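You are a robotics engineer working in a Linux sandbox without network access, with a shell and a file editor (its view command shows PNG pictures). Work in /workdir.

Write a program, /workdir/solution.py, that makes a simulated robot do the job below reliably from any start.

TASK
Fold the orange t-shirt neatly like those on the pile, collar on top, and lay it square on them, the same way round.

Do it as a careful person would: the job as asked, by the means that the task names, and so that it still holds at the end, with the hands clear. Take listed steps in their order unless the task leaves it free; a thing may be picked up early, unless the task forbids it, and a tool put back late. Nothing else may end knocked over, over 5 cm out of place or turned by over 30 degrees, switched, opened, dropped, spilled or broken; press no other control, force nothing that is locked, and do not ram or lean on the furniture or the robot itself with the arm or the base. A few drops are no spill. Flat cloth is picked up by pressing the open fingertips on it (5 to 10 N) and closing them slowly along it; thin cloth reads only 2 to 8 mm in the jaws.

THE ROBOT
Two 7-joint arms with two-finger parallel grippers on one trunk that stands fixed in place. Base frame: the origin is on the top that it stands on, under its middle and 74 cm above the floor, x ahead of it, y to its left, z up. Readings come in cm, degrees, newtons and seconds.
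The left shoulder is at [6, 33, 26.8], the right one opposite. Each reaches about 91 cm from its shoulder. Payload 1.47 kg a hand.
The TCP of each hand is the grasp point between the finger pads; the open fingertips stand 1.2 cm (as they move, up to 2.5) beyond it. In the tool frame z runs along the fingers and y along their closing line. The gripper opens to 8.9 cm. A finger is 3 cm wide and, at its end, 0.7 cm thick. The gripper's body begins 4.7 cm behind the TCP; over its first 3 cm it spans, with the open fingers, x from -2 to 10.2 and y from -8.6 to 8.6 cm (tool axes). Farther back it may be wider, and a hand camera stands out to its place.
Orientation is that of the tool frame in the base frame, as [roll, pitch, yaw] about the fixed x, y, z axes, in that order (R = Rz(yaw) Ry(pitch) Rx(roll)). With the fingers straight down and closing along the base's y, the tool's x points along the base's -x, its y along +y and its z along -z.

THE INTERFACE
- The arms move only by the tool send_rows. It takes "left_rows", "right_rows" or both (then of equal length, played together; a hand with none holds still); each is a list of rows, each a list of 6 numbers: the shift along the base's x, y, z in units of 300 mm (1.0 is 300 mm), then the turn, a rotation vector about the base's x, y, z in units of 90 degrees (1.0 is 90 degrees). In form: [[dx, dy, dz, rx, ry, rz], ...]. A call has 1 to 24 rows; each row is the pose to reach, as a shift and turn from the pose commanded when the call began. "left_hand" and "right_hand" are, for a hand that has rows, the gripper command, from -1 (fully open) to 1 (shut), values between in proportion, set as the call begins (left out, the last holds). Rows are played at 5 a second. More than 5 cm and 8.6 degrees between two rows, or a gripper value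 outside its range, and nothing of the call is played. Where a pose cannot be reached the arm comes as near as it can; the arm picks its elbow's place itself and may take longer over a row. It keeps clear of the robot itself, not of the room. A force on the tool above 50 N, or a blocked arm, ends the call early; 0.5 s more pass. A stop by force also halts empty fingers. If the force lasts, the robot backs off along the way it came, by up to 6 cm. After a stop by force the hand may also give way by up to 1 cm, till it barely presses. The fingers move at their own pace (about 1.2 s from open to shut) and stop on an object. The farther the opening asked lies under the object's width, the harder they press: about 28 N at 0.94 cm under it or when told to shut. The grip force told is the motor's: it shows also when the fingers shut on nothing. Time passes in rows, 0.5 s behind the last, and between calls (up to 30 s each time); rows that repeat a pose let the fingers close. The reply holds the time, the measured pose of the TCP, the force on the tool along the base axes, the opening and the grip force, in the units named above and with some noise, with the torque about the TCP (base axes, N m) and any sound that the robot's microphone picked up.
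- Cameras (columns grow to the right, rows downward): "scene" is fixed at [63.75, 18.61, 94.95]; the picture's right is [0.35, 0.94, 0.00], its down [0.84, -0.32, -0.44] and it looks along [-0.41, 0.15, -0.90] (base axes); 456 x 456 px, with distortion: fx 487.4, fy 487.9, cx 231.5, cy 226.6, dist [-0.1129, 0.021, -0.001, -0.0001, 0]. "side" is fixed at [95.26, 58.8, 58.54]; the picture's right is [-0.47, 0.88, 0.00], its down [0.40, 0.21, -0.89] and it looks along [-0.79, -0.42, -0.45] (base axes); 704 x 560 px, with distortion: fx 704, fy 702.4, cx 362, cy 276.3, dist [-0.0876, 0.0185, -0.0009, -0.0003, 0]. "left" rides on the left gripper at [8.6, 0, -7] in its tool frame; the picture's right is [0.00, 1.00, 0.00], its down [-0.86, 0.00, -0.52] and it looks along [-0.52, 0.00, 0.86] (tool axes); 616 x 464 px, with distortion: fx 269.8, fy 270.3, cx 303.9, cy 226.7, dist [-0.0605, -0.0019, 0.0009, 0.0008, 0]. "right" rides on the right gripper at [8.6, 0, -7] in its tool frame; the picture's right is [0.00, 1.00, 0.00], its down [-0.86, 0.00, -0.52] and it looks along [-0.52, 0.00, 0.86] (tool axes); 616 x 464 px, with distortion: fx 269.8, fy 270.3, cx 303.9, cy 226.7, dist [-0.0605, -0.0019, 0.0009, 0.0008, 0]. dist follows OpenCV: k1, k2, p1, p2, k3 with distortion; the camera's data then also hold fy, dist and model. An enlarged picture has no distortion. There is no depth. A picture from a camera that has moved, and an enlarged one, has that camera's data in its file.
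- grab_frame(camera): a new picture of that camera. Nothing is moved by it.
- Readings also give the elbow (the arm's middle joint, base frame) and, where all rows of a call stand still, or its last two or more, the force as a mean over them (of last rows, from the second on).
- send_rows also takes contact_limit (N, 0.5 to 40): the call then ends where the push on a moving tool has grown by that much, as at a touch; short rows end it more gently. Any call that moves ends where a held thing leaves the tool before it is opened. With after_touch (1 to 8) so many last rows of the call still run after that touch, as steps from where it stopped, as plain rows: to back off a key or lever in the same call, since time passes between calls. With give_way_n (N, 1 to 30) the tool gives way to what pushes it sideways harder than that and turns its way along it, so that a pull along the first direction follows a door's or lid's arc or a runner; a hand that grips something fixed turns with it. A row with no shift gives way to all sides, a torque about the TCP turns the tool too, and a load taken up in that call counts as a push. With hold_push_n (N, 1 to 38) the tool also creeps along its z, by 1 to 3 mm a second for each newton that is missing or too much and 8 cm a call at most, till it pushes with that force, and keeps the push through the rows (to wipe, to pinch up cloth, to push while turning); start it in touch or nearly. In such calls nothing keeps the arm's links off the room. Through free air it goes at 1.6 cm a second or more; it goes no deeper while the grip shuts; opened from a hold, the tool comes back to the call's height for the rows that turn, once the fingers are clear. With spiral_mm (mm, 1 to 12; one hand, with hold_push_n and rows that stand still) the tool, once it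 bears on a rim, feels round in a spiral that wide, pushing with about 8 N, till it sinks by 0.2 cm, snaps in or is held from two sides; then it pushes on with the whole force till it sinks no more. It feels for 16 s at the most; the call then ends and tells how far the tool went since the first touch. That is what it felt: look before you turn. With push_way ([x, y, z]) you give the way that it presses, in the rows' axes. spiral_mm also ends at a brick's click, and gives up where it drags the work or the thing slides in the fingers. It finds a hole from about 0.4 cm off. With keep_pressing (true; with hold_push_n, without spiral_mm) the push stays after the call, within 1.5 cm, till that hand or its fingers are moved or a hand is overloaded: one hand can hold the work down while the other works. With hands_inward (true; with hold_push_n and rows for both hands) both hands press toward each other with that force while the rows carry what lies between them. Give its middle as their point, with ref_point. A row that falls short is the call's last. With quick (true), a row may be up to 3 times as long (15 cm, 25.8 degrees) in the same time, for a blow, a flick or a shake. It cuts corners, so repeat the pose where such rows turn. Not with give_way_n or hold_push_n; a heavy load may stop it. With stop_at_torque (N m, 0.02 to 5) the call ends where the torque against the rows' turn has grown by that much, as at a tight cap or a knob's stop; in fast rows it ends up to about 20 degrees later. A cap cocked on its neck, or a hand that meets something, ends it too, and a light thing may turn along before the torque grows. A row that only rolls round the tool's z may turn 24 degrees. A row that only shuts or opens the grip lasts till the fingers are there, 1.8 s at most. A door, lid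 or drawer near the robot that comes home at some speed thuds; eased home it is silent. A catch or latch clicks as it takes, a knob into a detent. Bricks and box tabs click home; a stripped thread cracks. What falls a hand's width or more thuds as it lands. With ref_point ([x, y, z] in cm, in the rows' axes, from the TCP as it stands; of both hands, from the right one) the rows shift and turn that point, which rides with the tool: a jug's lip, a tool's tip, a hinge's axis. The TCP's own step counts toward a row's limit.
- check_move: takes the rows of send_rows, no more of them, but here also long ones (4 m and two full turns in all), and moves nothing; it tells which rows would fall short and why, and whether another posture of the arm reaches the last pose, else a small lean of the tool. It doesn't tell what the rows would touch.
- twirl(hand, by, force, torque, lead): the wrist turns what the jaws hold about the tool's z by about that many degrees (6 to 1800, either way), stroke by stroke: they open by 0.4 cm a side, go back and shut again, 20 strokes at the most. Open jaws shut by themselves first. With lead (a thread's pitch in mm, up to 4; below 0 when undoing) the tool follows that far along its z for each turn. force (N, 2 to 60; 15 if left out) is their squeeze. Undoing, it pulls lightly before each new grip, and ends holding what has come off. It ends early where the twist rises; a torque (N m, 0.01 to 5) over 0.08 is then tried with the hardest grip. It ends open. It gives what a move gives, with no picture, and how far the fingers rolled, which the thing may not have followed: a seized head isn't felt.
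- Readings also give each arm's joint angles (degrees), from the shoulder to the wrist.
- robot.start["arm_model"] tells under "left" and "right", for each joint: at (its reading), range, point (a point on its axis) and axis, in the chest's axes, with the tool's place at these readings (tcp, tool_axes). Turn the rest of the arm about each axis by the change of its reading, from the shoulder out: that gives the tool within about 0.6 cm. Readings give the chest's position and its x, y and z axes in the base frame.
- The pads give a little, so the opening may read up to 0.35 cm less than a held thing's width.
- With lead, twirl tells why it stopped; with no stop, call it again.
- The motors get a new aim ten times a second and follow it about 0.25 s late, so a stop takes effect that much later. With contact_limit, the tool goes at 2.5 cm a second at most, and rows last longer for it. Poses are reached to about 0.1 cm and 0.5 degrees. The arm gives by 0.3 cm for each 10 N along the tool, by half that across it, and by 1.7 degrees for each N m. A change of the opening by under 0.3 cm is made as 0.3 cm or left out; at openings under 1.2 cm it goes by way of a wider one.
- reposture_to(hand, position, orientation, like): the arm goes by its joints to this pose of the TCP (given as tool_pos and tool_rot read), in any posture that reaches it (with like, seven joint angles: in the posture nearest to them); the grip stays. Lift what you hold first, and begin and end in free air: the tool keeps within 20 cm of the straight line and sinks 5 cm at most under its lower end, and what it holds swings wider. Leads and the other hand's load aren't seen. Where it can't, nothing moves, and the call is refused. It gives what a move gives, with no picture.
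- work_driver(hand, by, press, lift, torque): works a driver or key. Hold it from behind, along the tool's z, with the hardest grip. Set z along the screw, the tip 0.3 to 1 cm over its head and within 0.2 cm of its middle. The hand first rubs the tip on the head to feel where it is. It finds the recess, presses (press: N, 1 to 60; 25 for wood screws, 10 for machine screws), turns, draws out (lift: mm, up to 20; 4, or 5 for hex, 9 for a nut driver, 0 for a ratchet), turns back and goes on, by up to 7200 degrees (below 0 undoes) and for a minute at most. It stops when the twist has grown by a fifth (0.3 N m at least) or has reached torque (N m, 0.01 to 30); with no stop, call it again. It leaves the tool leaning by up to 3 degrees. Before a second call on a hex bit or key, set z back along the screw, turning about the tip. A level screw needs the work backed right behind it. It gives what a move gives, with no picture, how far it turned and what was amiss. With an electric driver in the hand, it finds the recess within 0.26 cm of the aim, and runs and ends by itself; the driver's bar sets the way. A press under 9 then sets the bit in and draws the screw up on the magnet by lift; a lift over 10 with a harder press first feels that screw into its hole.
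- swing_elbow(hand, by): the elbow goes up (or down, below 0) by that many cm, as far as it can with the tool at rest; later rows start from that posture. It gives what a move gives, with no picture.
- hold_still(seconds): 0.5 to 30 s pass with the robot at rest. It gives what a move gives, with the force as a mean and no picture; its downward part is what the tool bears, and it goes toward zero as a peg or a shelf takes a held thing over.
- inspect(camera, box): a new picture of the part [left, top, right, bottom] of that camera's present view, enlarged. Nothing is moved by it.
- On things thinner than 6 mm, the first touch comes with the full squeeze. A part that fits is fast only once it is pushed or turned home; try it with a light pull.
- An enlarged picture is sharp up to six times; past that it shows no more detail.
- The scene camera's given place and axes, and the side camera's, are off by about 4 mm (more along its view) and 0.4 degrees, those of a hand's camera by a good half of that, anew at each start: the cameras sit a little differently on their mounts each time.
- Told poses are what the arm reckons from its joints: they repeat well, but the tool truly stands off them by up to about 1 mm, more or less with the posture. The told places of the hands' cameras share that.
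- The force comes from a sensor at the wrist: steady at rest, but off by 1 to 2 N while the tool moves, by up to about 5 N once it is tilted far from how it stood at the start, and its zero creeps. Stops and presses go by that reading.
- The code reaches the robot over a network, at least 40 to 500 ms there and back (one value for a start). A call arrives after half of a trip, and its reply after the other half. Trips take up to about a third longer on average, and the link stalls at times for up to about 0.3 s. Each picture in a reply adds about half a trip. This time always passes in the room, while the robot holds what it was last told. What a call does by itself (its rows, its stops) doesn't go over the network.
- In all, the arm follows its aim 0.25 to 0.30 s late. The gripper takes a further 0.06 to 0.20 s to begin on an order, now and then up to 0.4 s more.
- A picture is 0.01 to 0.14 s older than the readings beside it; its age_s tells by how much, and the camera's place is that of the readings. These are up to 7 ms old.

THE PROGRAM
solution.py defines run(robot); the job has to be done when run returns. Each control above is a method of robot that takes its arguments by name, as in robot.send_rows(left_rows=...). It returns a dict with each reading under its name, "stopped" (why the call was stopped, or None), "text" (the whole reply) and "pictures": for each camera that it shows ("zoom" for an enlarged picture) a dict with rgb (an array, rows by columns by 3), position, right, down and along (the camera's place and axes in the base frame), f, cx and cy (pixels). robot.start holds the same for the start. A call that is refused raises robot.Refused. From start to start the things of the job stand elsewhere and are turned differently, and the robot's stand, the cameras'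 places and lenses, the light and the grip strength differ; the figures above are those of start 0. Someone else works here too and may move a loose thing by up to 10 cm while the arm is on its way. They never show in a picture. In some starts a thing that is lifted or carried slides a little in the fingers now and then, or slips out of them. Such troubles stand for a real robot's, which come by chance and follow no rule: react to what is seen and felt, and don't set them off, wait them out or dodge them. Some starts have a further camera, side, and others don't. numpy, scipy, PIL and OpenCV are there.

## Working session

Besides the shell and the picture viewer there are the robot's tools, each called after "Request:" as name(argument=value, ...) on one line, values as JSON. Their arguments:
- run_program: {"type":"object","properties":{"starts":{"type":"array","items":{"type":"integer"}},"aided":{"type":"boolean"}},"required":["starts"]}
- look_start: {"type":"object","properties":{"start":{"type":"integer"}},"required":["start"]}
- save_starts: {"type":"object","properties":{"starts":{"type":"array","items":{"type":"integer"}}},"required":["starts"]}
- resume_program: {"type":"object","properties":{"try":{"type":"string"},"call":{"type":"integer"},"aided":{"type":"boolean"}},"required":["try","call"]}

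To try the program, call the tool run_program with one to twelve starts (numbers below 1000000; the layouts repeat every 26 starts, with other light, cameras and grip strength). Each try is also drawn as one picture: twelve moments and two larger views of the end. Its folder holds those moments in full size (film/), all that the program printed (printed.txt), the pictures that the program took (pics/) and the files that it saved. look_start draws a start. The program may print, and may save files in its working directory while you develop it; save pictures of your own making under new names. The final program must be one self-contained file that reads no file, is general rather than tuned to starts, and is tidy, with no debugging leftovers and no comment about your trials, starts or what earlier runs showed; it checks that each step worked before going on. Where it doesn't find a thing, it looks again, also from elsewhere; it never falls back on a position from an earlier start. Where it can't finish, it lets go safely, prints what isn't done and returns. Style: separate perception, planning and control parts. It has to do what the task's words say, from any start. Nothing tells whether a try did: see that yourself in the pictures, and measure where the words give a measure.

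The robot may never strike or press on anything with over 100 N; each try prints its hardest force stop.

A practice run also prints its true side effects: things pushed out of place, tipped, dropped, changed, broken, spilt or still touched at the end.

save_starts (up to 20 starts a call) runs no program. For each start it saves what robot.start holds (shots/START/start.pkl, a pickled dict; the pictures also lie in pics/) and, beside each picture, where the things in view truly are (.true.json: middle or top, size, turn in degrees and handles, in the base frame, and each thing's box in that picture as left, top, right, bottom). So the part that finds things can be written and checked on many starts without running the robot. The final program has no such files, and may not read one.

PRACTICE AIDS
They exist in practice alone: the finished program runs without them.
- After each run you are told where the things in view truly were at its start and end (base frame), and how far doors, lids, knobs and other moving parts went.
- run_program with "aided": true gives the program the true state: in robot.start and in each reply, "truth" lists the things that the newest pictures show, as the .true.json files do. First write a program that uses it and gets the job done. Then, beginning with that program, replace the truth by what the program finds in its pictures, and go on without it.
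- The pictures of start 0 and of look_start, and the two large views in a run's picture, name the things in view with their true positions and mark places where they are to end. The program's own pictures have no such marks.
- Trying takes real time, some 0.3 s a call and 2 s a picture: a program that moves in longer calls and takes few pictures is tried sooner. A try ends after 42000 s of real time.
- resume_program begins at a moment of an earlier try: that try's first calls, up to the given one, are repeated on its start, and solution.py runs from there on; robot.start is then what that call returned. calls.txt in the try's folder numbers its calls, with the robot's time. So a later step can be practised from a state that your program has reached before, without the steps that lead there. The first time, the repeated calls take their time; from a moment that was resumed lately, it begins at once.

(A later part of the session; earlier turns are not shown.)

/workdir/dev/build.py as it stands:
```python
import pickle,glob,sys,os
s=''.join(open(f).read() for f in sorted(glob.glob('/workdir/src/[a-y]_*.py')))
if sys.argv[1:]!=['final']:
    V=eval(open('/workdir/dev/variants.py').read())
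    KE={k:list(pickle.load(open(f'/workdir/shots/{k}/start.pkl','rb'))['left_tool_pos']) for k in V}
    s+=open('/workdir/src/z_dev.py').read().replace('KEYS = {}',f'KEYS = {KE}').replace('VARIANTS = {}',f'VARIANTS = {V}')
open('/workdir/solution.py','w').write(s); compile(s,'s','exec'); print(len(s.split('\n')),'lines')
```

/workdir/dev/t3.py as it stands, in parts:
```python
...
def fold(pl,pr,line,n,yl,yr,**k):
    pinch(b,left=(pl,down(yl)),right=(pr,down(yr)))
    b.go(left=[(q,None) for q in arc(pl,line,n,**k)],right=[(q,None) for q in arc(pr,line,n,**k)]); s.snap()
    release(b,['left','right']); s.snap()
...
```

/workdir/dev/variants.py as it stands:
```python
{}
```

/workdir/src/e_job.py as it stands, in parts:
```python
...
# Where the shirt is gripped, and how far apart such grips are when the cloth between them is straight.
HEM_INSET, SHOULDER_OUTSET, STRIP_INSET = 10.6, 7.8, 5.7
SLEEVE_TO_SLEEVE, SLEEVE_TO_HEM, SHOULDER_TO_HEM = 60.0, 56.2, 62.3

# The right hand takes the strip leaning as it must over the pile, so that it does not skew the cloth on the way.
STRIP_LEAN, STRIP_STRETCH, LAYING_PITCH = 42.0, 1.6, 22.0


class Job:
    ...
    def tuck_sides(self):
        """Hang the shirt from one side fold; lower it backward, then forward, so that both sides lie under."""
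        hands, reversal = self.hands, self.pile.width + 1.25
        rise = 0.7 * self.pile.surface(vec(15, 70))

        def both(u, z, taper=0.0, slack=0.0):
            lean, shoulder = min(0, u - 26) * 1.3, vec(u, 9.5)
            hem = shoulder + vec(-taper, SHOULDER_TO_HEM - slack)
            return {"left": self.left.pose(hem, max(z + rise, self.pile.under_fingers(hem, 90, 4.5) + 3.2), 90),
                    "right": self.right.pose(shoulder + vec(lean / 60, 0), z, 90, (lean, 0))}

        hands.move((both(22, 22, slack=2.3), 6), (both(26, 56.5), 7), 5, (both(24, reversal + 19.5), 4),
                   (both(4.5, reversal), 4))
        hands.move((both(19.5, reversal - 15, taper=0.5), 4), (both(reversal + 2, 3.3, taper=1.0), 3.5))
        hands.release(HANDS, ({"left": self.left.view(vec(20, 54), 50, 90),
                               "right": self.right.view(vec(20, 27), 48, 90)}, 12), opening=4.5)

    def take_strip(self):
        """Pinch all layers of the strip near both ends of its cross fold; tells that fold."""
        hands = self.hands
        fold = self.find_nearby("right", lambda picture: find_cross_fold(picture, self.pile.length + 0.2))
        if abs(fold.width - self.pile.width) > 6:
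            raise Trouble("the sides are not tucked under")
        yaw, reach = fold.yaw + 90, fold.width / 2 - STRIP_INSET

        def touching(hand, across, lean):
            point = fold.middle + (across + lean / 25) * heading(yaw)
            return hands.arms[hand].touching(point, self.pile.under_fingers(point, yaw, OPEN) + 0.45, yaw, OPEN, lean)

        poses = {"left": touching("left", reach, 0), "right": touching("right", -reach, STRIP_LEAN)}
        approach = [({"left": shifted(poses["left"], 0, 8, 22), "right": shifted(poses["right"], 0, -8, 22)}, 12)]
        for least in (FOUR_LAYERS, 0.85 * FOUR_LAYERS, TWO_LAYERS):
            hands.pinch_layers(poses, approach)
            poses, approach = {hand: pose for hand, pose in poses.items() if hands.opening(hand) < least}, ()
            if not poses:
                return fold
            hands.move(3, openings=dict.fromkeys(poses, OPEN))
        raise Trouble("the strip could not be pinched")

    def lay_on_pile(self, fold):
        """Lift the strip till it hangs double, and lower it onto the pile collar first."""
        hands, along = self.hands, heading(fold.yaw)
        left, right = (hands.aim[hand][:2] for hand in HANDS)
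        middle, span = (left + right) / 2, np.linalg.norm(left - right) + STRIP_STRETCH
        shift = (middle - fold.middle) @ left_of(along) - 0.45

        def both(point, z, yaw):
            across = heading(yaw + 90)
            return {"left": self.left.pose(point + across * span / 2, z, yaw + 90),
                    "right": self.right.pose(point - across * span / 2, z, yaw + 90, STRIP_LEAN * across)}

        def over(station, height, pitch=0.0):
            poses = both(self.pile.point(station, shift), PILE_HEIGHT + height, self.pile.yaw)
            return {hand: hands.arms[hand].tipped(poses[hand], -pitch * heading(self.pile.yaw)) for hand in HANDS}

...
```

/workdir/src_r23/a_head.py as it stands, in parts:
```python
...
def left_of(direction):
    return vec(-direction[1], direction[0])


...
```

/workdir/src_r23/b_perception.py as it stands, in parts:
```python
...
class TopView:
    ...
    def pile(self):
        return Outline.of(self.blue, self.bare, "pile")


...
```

View /workdir/out/b.png

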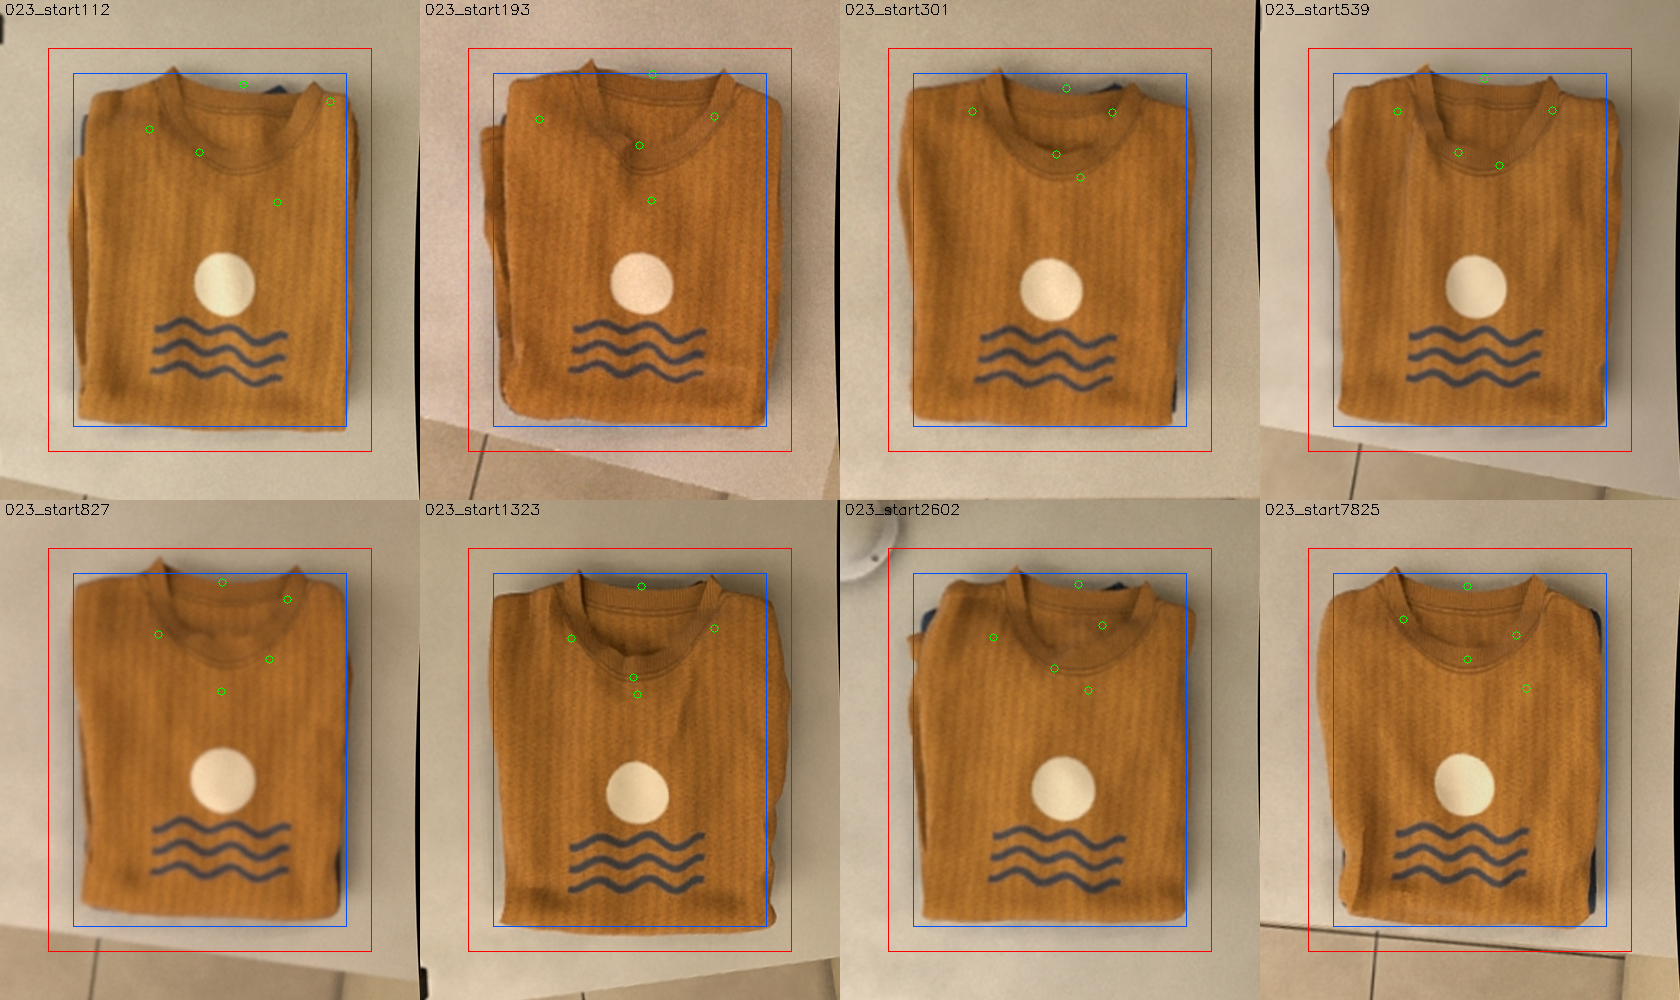

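View /workdir/out/a.png

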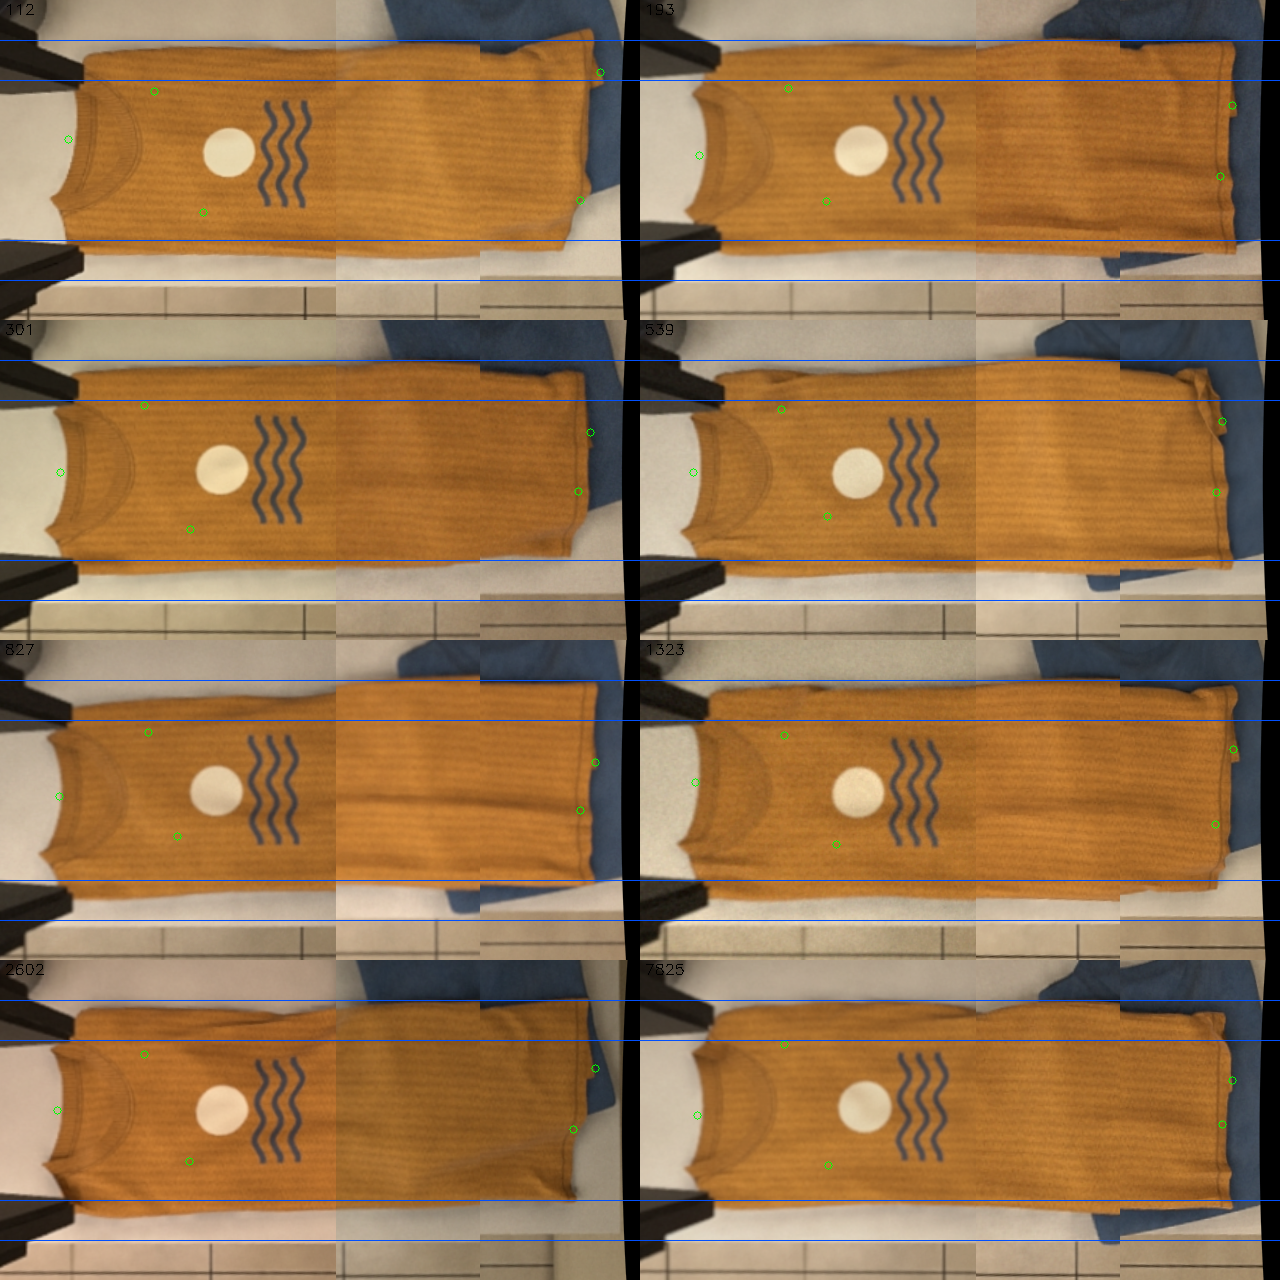

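```bash
cd /workdir && python3 - <<'E'
def sub(f,a,b):
    s=open(f).read(); assert a in s,(f,a); open(f,'w').write(s.replace(a,b))
f='src/e_job.py'
sub(f,'10.6, 7.8, 5.7','10.6, 7.0, 5.7')
sub(f,'''# The right hand takes the strip leaning as it must over the pile, so that it does not skew the cloth on the way.
STRIP_LEAN, STRIP_STRETCH, LAYING_PITCH = 42.0, 1.6, 22.0
''','''# The right hand takes the strip leaning as it must over the pile, so that it does not twist the cloth on the way.
# Its pinch is thus unlike the left hand's, which the trims make up for.
STRIP_LEAN, STRIP_STRETCH, LAYING_PITCH = 42.0, 1.6, 22.0
PINCH_YAW_TRIM, LAYING_YAW_TRIM, LAYING_SIDE_TRIM = -0.6, 2.0, -0.45
''')
sub(f,'rise = 0.7 * self.pile.surface','rise = 0.45 * self.pile.surface')
sub(f,'yaw, reach = fold.yaw + 90, fold','yaw, reach = fold.yaw + 90 + PINCH_YAW_TRIM, fold')
sub(f,'@ left_of(along) - 0.45','@ left_of(along) + LAYING_SIDE_TRIM')
sub(f,'PILE_HEIGHT + height, self.pile.yaw)','PILE_HEIGHT + height, self.pile.yaw + LAYING_YAW_TRIM)')
E
python3 dev/build.py; (timeout 500 python3 dev/lrun.py 12 c=1.5 > /tmp/o5.txt 2>&1 &  timeout 500 python3 dev/lrun.py 17 c=1.5 > /tmp/o20.txt 2>&1; wait); tail -n 3 /tmp/o5.txt /tmp/o20.txt; grep -A12 Traceback /tmp/l12/log.txt /tmp/l17/log.txt; grep -h "lay_on_pile |" runs/023_*/log.txt | cut -c1-200 | awk 'NR%3!=1'; grep -h "take_strip/pinch_layers |" runs/023_*/log.txt | grep -oE " w[0-9.]+" | tr '\n' ' '; grep -c . runs/023_*/log.txt; grep -n "pinch/pinch |" runs/023_start7825/log.txt | cut -c1-150
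```

```text
994 lines
==> /tmp/o5.txt <==
  ! t=87.1 right post -0.8 2
Not done: the shirt is 5.6 cm off an edge of the pile
12 t 102 {'x': (np.float64(-0.5), np.float64(0.5)), 'y': (np.float64(-4.2), np.float64(-1.8)), 'size': (29.0, 39.4), 'ang': 4.7, 'fill': np.float64(0.866), 'neck': [-3.0, 12.9, 6.4], 'top': 12.3}

==> /tmp/o20.txt <==
  ! t=104.0 left wall 1.0
Not done: the shirt is 4.2 cm off an edge of the pile; the pile does not slide back; the pile is not back in its place
17 t 130 {'x': (np.float64(-16.9), np.float64(-5.9)), 'y': (np.float64(-8.4), np.float64(-3.0)), 'size': (39.6, 40.0), 'ang': 32.0, 'fill': np.float64(0.762), 'neck': [-23.4, 9.4, 0.1], 'top': 12.8}
t=102.3 lay_on_pile | l [-10.7,67.0,39.5] L0 F[1.3,-3.2,-1.0] w0.7 el-16 j7 24 | r [-5.9,52.6,39.2] L42 F[-0.1,2.8,-1.5] w0.74 el20 j7 18 
t=107.0 lay_on_pile | l [20.4,77.4,8.3] L18 F[0.0,-2.8,0.1] w0.7 el-4 j7 73 | r [24.8,63.0,8.2] L47 F[-1.2,1.6,-1.3] w0.74 el37 j7 -27 
t=98.8 lay_on_pile | l [-9.1,68.9,40.0] L0 F[-0.1,-0.1,-0.7] w0.66 el-22 j7 35 | r [-4.9,54.3,40.1] L46 F[0.8,1.2,-0.9] w0.59 el20 j7 20 
t=103.4 lay_on_pile | l [22.9,77.5,8.2] L15 F[-0.4,-0.5,0.2] w0.66 el3 j7 53 | r [27.2,63.0,8.4] L47 F[-0.4,-0.3,0.7] w0.59 el37 j7 -26 
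t=90.2 lay_on_pile | l [-4.8,70.1,40.1] L1 F[0.5,-1.5,-1.0] w0.68 el-18 j7 32 | r [-1.5,55.9,39.8] L47 F[-0.5,1.6,-0.9] w0.65 el21 j7 19 
t=94.6 lay_on_pile | l [27.1,77.7,8.4] L13 F[-1.6,-2.3,0.5] w0.72 el1 j7 65 | r [30.6,63.6,8.2] L50 F[-1.7,1.1,2.4] w0.68 el39 j7 -31 
t=117.7 lay_on_pile | l [-14.4,62.7,39.7] L0 F[0.1,-0.5,-1.2] w0.72 el-23 j7 28 | r [-10.8,49.1,39.4] L42 F[-0.8,0.1,-1.0] w0.72 el17 j7 25 
t=123.0 lay_on_pile | l [17.1,71.5,8.3] L22 F[0.0,-2.1,-0.8] w0.72 el-2 j7 64 | r [20.6,57.9,8.2] L47 F[-2.4,-0.7,0.9] w0.72 el38 j7 -20 
t=97.0 lay_on_pile | l [-11.4,66.9,39.6] L0 F[0.7,-1.6,-0.7] w0.76 el-28 j7 44 | r [-7.3,53.2,39.5] L46 F[-0.8,1.4,-0.7] w0.65 el19 j7 20 
t=101.5 lay_on_pile | l [20.5,75.7,8.4] L19 F[-0.3,-1.8,-0.2] w0.81 el4 j7 50 | r [24.9,62.1,8.3] L47 F[-1.6,1.2,1.0] w0.65 el37 j7 -27 
t=95.8 lay_on_pile | l [-5.1,69.6,39.9] L0 F[0.3,-0.8,-0.7] w0.69 el-19 j7 31 | r [-2.0,55.6,40.0] L46 F[-0.4,1.1,-0.8] w0.6 el20 j7 22 
t=100.4 lay_on_pile | l [27.2,75.9,8.3] L14 F[0.0,-1.3,0.6] w0.69 el2 j7 62 | r [30.3,62.0,8.5] L47 F[-1.2,0.9,0.4] w0.63 el39 j7 -24 
t=123.0 lay_on_pile | l [-3.9,69.3,40.0] L1 F[0.6,-1.6,-0.3] w0.72 el-18 j7 33 | r [-0.8,56.4,39.6] L47 F[-0.5,1.6,-0.8] w0.72 el18 j7 10 
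t=127.7 lay_on_pile | l [28.4,76.2,8.5] L12 F[0.4,-2.5,1.4] w0.72 el0 j7 69 | r [31.4,63.3,8.2] L49 F[-1.8,1.6,0.6] w0.72 el36 j7 -42 
t=112.7 lay_on_pile | l [-4.6,69.7,39.8] L0 F[0.4,-1.3,-1.0] w0.71 el-19 j7 31 | r [-1.9,56.5,39.7] L49 F[-0.4,1.6,-1.1] w0.64 el20 j7 23 
t=117.5 lay_on_pile | l [27.7,75.5,8.3] L14 F[-0.8,-1.6,0.2] w0.71 el2 j7 62 | r [30.5,62.3,8.2] L47 F[-1.3,1.7,-0.2] w0.64 el39 j7 -24 
 w0.74  w0.82  w0.7  w0.74  w0.66  w0.62  w0.66  w0.62  w0.75  w0.8  w0.72  w0.68  w0.84  w0.75  w0.75  w0.72  w0.84  w0.73  w0.81  w0.65  w0.72  w0.69  w0.69  w0.63  w0.76  w0.8  w0.76  w0.72  w0.71  w0.69  w0.71  w0.69 runs/023_start112/log.txt:72
runs/023_start1323/log.txt:71
runs/023_start193/log.txt:72
runs/023_start2602/log.txt:71
runs/023_start301/log.txt:71
runs/023_start539/log.txt:71
runs/023_start7825/log.txt:85
runs/023_start827/log.txt:73
16:t=14.4 fetch_pile/lay_sleeve_aside/take_loose_sleeve/pinch/pinch | l [14.0,50.7,5.4] L0 F[-0.4,0.7,-0.2] w0.47 el-13 j7 27 
35:t=43.4 take_sleeves/take_loose_sleeve/pinch/pinch | l [28.3,36.3,4.9] L0 F[-0.2,0.1,-0.2] w0.51 el-7 j7 15 
40:t=53.6 take_sleeves/take/pinch/pinch | r [5.5,38.8,5.4] L0 F[0.3,0.3,0.2] w0.32 el27 j7 43 
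48:t=71.6 spread_hem/take/pinch/pinch | l [24.0,43.9,5.2] L0 F[-0.8,0.6,0.1] w0.36 el-9 j7 5 
55:t=92.5 spread_shoulder/take/pinch/pinch | r [13.7,14.7,5.3] L0 F[0.1,0.4,-0.2] w0.4 el9 j7 -5 
```

```bash
cd /workdir && python3 dev/build.py final && wc -l solution.py && awk 'length>120' solution.py | wc -l && sed -n 1,330p solution.py
```

```text
915 lines
914 solution.py
0
"""Fold the crumpled t-shirt and lay it square on the pile.

The shirt is spread by its two sleeve tips, hung from one of its side fold lines and laid down with a
reversal, which tucks both sides under. The strip is then lifted at its cross fold and laid on the pile.

All places are in bench axes, in cm: u toward the bench's front edge, v along the bench, z up.
Azimuths are in degrees from u toward v.
"""
from contextlib import suppress
from dataclasses import dataclass, replace

import cv2
import numpy as np
from scipy.spatial.transform import Rotation

BENCH_AXES = Rotation.from_euler("z", -45, degrees=True).as_matrix()
HANDS = ("left", "right")


class Trouble(Exception):
    """A step did not work."""


class Stopped(Trouble):
    """A move ended before its last pose."""


def vec(*values):
    return np.array(values, float)


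def unit(vector):
    return np.asarray(vector, float) / (np.linalg.norm(vector) + 1e-9)


def heading(degrees):
    return vec(np.cos(np.radians(degrees)), np.sin(np.radians(degrees)))


def azimuth(vector):
    return float(np.degrees(np.arctan2(vector[1], vector[0])))


def left_of(direction):
    return vec(-direction[1], direction[0])


def wrap(degrees):
    return (degrees + 180) % 360 - 180


def at(point, z):
    return vec(point[0], point[1], z)


# ---------------------------------------------------------------------------------------------- perception

MAP_CORNER, MAP_SIZE, MAP_CELL = vec(-36, -20), vec(84, 135), 0.25
PILE_HEIGHT, PILE_EDGE_HEIGHT = 3.9, 3.0
SLEEVE_INSET = 3.4


@dataclass(frozen=True)
class Pile:
    """The pile's top shirt. Its yaw is the azimuth from the collar to the folded end."""
    centre: np.ndarray
    yaw: float
    width: float
    length: float

    def point(self, along, across):
        return self.centre + heading(self.yaw) * along + heading(self.yaw + 90) * across

    def local(self, points):
        offsets = np.asarray(points)[..., :2] - self.centre
        return offsets @ heading(self.yaw), offsets @ heading(self.yaw + 90)

    def clearance(self, point):
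        """How far the point lies outside the pile."""
        along, across = self.local(point)
        return max(abs(along) - self.length / 2, abs(across) - self.width / 2)

    def surface(self, point):
        """Height of whatever cloth would lie on at this point."""
        return PILE_HEIGHT * float(np.clip(1.5 - self.clearance(point), 0, 1))

    def under_fingers(self, point, yaw, opening):
        """The highest such surface under the fingertips of an open hand."""
        return max(self.surface(point + x * heading(yaw) + y * heading(yaw + 90))
                   for x in (-1.2, 1.2) for y in (-opening / 2, opening / 2))


@dataclass(frozen=True)
class Heap:
    """The crumpled shirt, with the tip of a loose sleeve and the azimuth in which that tip lies farthest out."""
    middle: np.ndarray
    tip: np.ndarray
    side: float


@dataclass(frozen=True)
class Grip:
    """A place to pinch, and the azimuth of the ridge that the fingers are to raise there."""
    point: np.ndarray
    ridge: float


@dataclass(frozen=True)
class Line:
    point: np.ndarray
    direction: np.ndarray
    scatter: float

    @staticmethod
    def through(points):
        """Robust fit, directed from the first point to the last."""
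        fit = cv2.fitLine(points.astype(np.float32), cv2.DIST_HUBER, 0.3, 0.01, 0.01).ravel().astype(float)
        direction = fit[:2] * (1 if fit[:2] @ (points[-1] - points[0]) >= 0 else -1)
        return Line(fit[2:], direction, float(np.std((points - fit[2:]) @ left_of(direction))))

    def nearest(self, point):
        return self.point + self.direction * ((point - self.point) @ self.direction)


def project(picture, points):
    """Pixel positions of points; those out of view fall outside the picture."""
    rays = points @ BENCH_AXES.T - np.asarray(picture["position"])
    depth = np.maximum(rays @ np.asarray(picture["along"]), 1e-3)
    x, y = rays @ np.asarray(picture["right"]) / depth, rays @ np.asarray(picture["down"]) / depth
    radius2 = x * x + y * y
    k1, k2, p1, p2, k3 = picture["dist"]
    gain = 1 + radius2 * (k1 + radius2 * (k2 + radius2 * k3))
    column = picture["f"] * (x * gain + 2 * p1 * x * y + p2 * (radius2 + 2 * x * x)) + picture["cx"]
    row = picture["fy"] * (y * gain + 2 * p2 * x * y + p1 * (radius2 + 2 * y * y)) + picture["cy"]
    return [np.where(radius2 < 3, value, -99).astype(np.float32) for value in (column, row)]


class TopView:
    """A picture mapped onto a level plane, its cells sorted by their colour relative to the bench's."""

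    def __init__(self, picture, z):
        u, v = np.meshgrid(*[np.arange(0, size, MAP_CELL) + corner for size, corner in zip(MAP_SIZE, MAP_CORNER)],
                           indexing="ij")
        column, row = project(picture, np.stack([u, v, np.full_like(u, z)], -1))
        rows, columns = picture["rgb"].shape[:2]
        seen = (column > 1) & (column < columns - 2) & (row > 1) & (row < rows - 2)
        if seen.mean() < 0.05:
            raise Trouble("the bench is not in view")
        smooth = cv2.GaussianBlur(picture["rgb"].astype(np.float32), (0, 0), 0.8)
        colours = cv2.remap(smooth, column, row, cv2.INTER_LINEAR) + 1
        brightest = seen & (colours[..., 1] >= np.percentile(colours[seen, 1], 90))
        red, green, blue = cv2.split(colours / np.median(colours[brightest], 0))
        warmth = np.log(red / blue)
        self.orange = seen & (warmth > 0.55) & (red > 1.15 * green) & (red > 0.135)
        self.blue = seen & (warmth < -0.3) & (blue > 0.16)
        self.bare = seen & ~self.orange & ~self.blue & (green > 0.33)

    def shirt(self):
        return Outline.of(self.orange, self.bare | self.blue, "orange shirt")

    def pile(self):
        return Outline.of(self.blue, self.bare, "pile")


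@dataclass(frozen=True)
class Outline:
    """A counter-clockwise contour with a point every MAP_CELL; `real` marks where nothing hides the edge."""
    points: np.ndarray
    real: np.ndarray

    @staticmethod
    def of(mask, background, name):
        square = np.ones((3, 3), np.uint8)
        mask = cv2.dilate(cv2.erode(mask.astype(np.uint8), square), square, iterations=2)
        contours = cv2.findContours(mask, cv2.RETR_EXTERNAL, cv2.CHAIN_APPROX_NONE)[0]
        largest = max(contours, key=cv2.contourArea, default=None)
        if largest is None or cv2.contourArea(largest) * MAP_CELL ** 2 < 60:
            raise Trouble(f"the {name} is not in view")
        cells = largest[:, 0, ::-1].astype(np.float32)
        if cv2.contourArea(cells, oriented=True) < 0:
            cells = cells[::-1]
        cells = np.mean([np.roll(cells, shift, 0) for shift in (-1, 0, 1)], 0)
        arc = np.r_[0, np.cumsum(np.linalg.norm(np.diff(cells, axis=0), axis=1))]
        cells = np.stack([np.interp(np.arange(0, arc[-1]), arc, cells[:, k]) for k in (0, 1)], 1)
        beside_background = cv2.dilate(background.astype(np.uint8), np.ones((7, 7), np.uint8))
        return Outline(cells * MAP_CELL + MAP_CORNER, beside_background[tuple(np.round(cells).astype(int).T)] > 0)

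    def area(self):
        return cv2.contourArea(self.points.astype(np.float32))

    def extreme(self, direction, among=True):
        """Index of the point that lies farthest that way."""
        if not (self.real & among).any():
            raise Trouble("a corner of the shirt is hidden")
        return int(np.argmax(np.where(self.real & among, self.points @ direction, -np.inf)))

    def edge(self, index, start, stop):
        """Line through the stretch from `start` to `stop` cm past the index (before it, if negative)."""
        steps = np.linspace(start, stop, int(abs(stop - start) / MAP_CELL)) / MAP_CELL
        indices = (index + np.round(steps).astype(int)) % len(self.points)
        if self.real[indices].mean() < 0.7:
            raise Trouble("an edge of the shirt is hidden")
        return Line.through(self.points[indices[self.real[indices]]])

    def box_yaw(self, near):
        """Azimuth of that side of the tightest box which runs nearest to `near`."""
        angle = cv2.minAreaRect(self.points.astype(np.float32))[2]
        return near + (angle - near + 45) % 90 - 45


def find_pile(picture):
    """The pile, from a picture that shows all of it."""
    outline = TopView(picture, PILE_EDGE_HEIGHT).pile()
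    (u, v), sizes, angle = cv2.minAreaRect(outline.points.astype(np.float32))
    pile = Pile(vec(u, v), angle + (0 if sizes[0] > sizes[1] else 90), min(sizes), max(sizes))
    if outline.real.mean() < 0.85 or outline.area() < 0.85 * pile.width * pile.length or pile.width < 20:
        raise Trouble("the pile is not wholly in view")
    along, across = pile.local(outline.points)
    corners = np.abs(across) > pile.width / 2 - 3
    collar_ahead = along[corners].max() < -along[corners].min()
    return fit_pile(outline, replace(pile, yaw=wrap(pile.yaw + 180 * collar_ahead)), resize=True)


def track_pile(picture, pile):
    """The pile's present place, from a picture in which it may be partly hidden."""
    outline = TopView(picture, PILE_EDGE_HEIGHT).pile()
    guess = replace(pile, yaw=outline.box_yaw(pile.yaw))
    along, across = guess.local(outline.points)
    return fit_pile(outline, replace(guess, centre=guess.point(along.max() - pile.length / 2,
                                                               across.min() + pile.width / 2)))


def fit_pile(outline, pile, resize=False):
    """Refine the pile by its two long sides and its folded end."""
    points = outline.points[outline.real]
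    for band in (2.5, 1.5, 1.0):
        along, across = pile.local(points)
        sides = [(np.abs(across - sign * pile.width / 2) < band) & (np.abs(along) < pile.length / 2 - 4)
                 for sign in (-1, 1)]
        end = (np.abs(along - pile.length / 2) < band) & (np.abs(across) < pile.width / 2 - 2)
        sides = {sign: side for sign, side in zip((-1, 1), sides) if side.sum() * MAP_CELL > 10}
        if end.sum() * MAP_CELL < 8 or len(sides) < 1 + resize:
            raise Trouble("too little of the pile's edges shows")
        slopes = [np.polyfit(along[side], across[side], 1)[0] for side in sides.values()]
        slopes += [-np.polyfit(across[end], along[end], 1)[0]]
        weights = [side.sum() ** 2 for side in sides.values()] + [2 * end.sum() ** 2]
        pile = replace(pile, yaw=pile.yaw + np.degrees(np.average(slopes, weights=weights)))
        along, across = pile.local(points)
        if resize:
            pile = replace(pile, width=np.median(across[sides[1]]) - np.median(across[sides[-1]]),
                           length=np.median(along[end]) - along.min())
        sideways = np.mean([np.median(across[side]) - sign * pile.width / 2 for sign, side in sides.items()])
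        pile = replace(pile, centre=pile.point(np.median(along[end]) - pile.length / 2, sideways))
    return pile


def find_heap(picture):
    """The heap. Its loose sleeve is the lobe that stands out from its longest chord."""
    outline = TopView(picture, 1.5).shirt()
    if outline.real.mean() < 0.8:
        raise Trouble("the heap is not wholly in view")
    points = outline.points
    distances = np.linalg.norm(points[:, None] - points[None], axis=2)
    first, second = points[list(np.unravel_index(distances.argmax(), distances.shape))]
    heights = (points - first) @ left_of(unit(second - first))
    side = wrap(azimuth(second - first) + (90 if heights.max() > -heights.min() else -90) - 15)
    return Heap(points.mean(0), points[outline.extreme(heading(side))], side)


def find_loose_sleeve(picture, side):
    """A grip on the top edge of the sleeve whose tip lies farthest out on that side."""
    outline = TopView(picture, 1.5).shirt()
    corner = outline.extreme(heading(side))
    top = outline.edge(corner, -1.5, -9)
    point = top.nearest(outline.points[corner]) + SLEEVE_INSET * top.direction - 0.2 * left_of(top.direction)
    return Grip(point, azimuth(-top.direction) + 5)


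def find_trailing_sleeve(picture):
    """A grip on the top edge of the sleeve that stays on the bench while the other one is held up."""
    outline = TopView(picture, 0.5).shirt()
    corner = outline.extreme(heading(-135))
    cuff, top = outline.edge(corner, 1.5, 11), outline.edge(corner, -1.5, -8)
    angle = wrap(azimuth(top.direction) - azimuth(cuff.direction))
    if not 55 < angle < 130 or max(cuff.scatter, top.scatter) > 0.7:
        raise Trouble("no cuff lies at the shirt's near end")
    point = top.nearest(outline.points[corner]) + 5.3 * top.direction - 0.9 * left_of(top.direction)
    return Grip(point, azimuth(top.direction) - 8)


def find_hem(picture, inset):
    """A grip on the hem, `inset` from its corner nearest the bench's front edge."""
    outline = TopView(picture, 0.5).shirt()
    corner = outline.extreme(heading(-30))
    hem = outline.edge(corner, 2, 18)
    if abs(wrap(azimuth(hem.direction) - 105)) > 35 or hem.scatter > 0.8:
        raise Trouble("the hem does not lie straight")
    point = hem.nearest(outline.points[corner]) + inset * hem.direction + 2.3 * left_of(hem.direction)
    return Grip(point, azimuth(hem.direction) - 90)


def find_shoulder(picture, outset, cuff):
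    """A grip on the shoulder seam, `outset` from the collar, which is sought a sleeve's length behind the cuff."""
    outline = TopView(picture, 0.5).shirt()
    corner = outline.extreme(heading(-115), among=np.abs(cuff[0] - outline.points[:, 0] - 28) < 3.5)
    seam = min((outline.edge(corner, start, start + 10) for start in (3, 6)), key=lambda line: line.scatter)
    if abs(azimuth(seam.direction)) > 35 or seam.scatter > 0.6:
        raise Trouble("the shoulder does not lie straight")
    point = seam.nearest(outline.points[corner]) + outset * seam.direction + 2.1 * left_of(seam.direction)
    return Grip(point, azimuth(seam.direction) + 77)


@dataclass(frozen=True)
class CrossFold:
    """Where the strip, the shirt with both sides tucked under, is to be folded across."""
    middle: np.ndarray
    yaw: float
    width: float


def find_cross_fold(picture, distance):
    """The cross fold at that distance from the collar; its yaw is the azimuth from the collar to the hem."""
    outline = TopView(picture, 1.0).shirt()
    points, yaw = outline.points[outline.real], outline.box_yaw(90)
    for _ in range(2):
        along, across = points @ heading(yaw), points @ heading(yaw + 90)
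        body = np.abs(along - along.min() - 28) < 18
        halves = across < across.mean(), across > across.mean()
        if min((body & half).sum() for half in halves) * MAP_CELL < 20:
            raise Trouble("the strip is not wholly in view")
```

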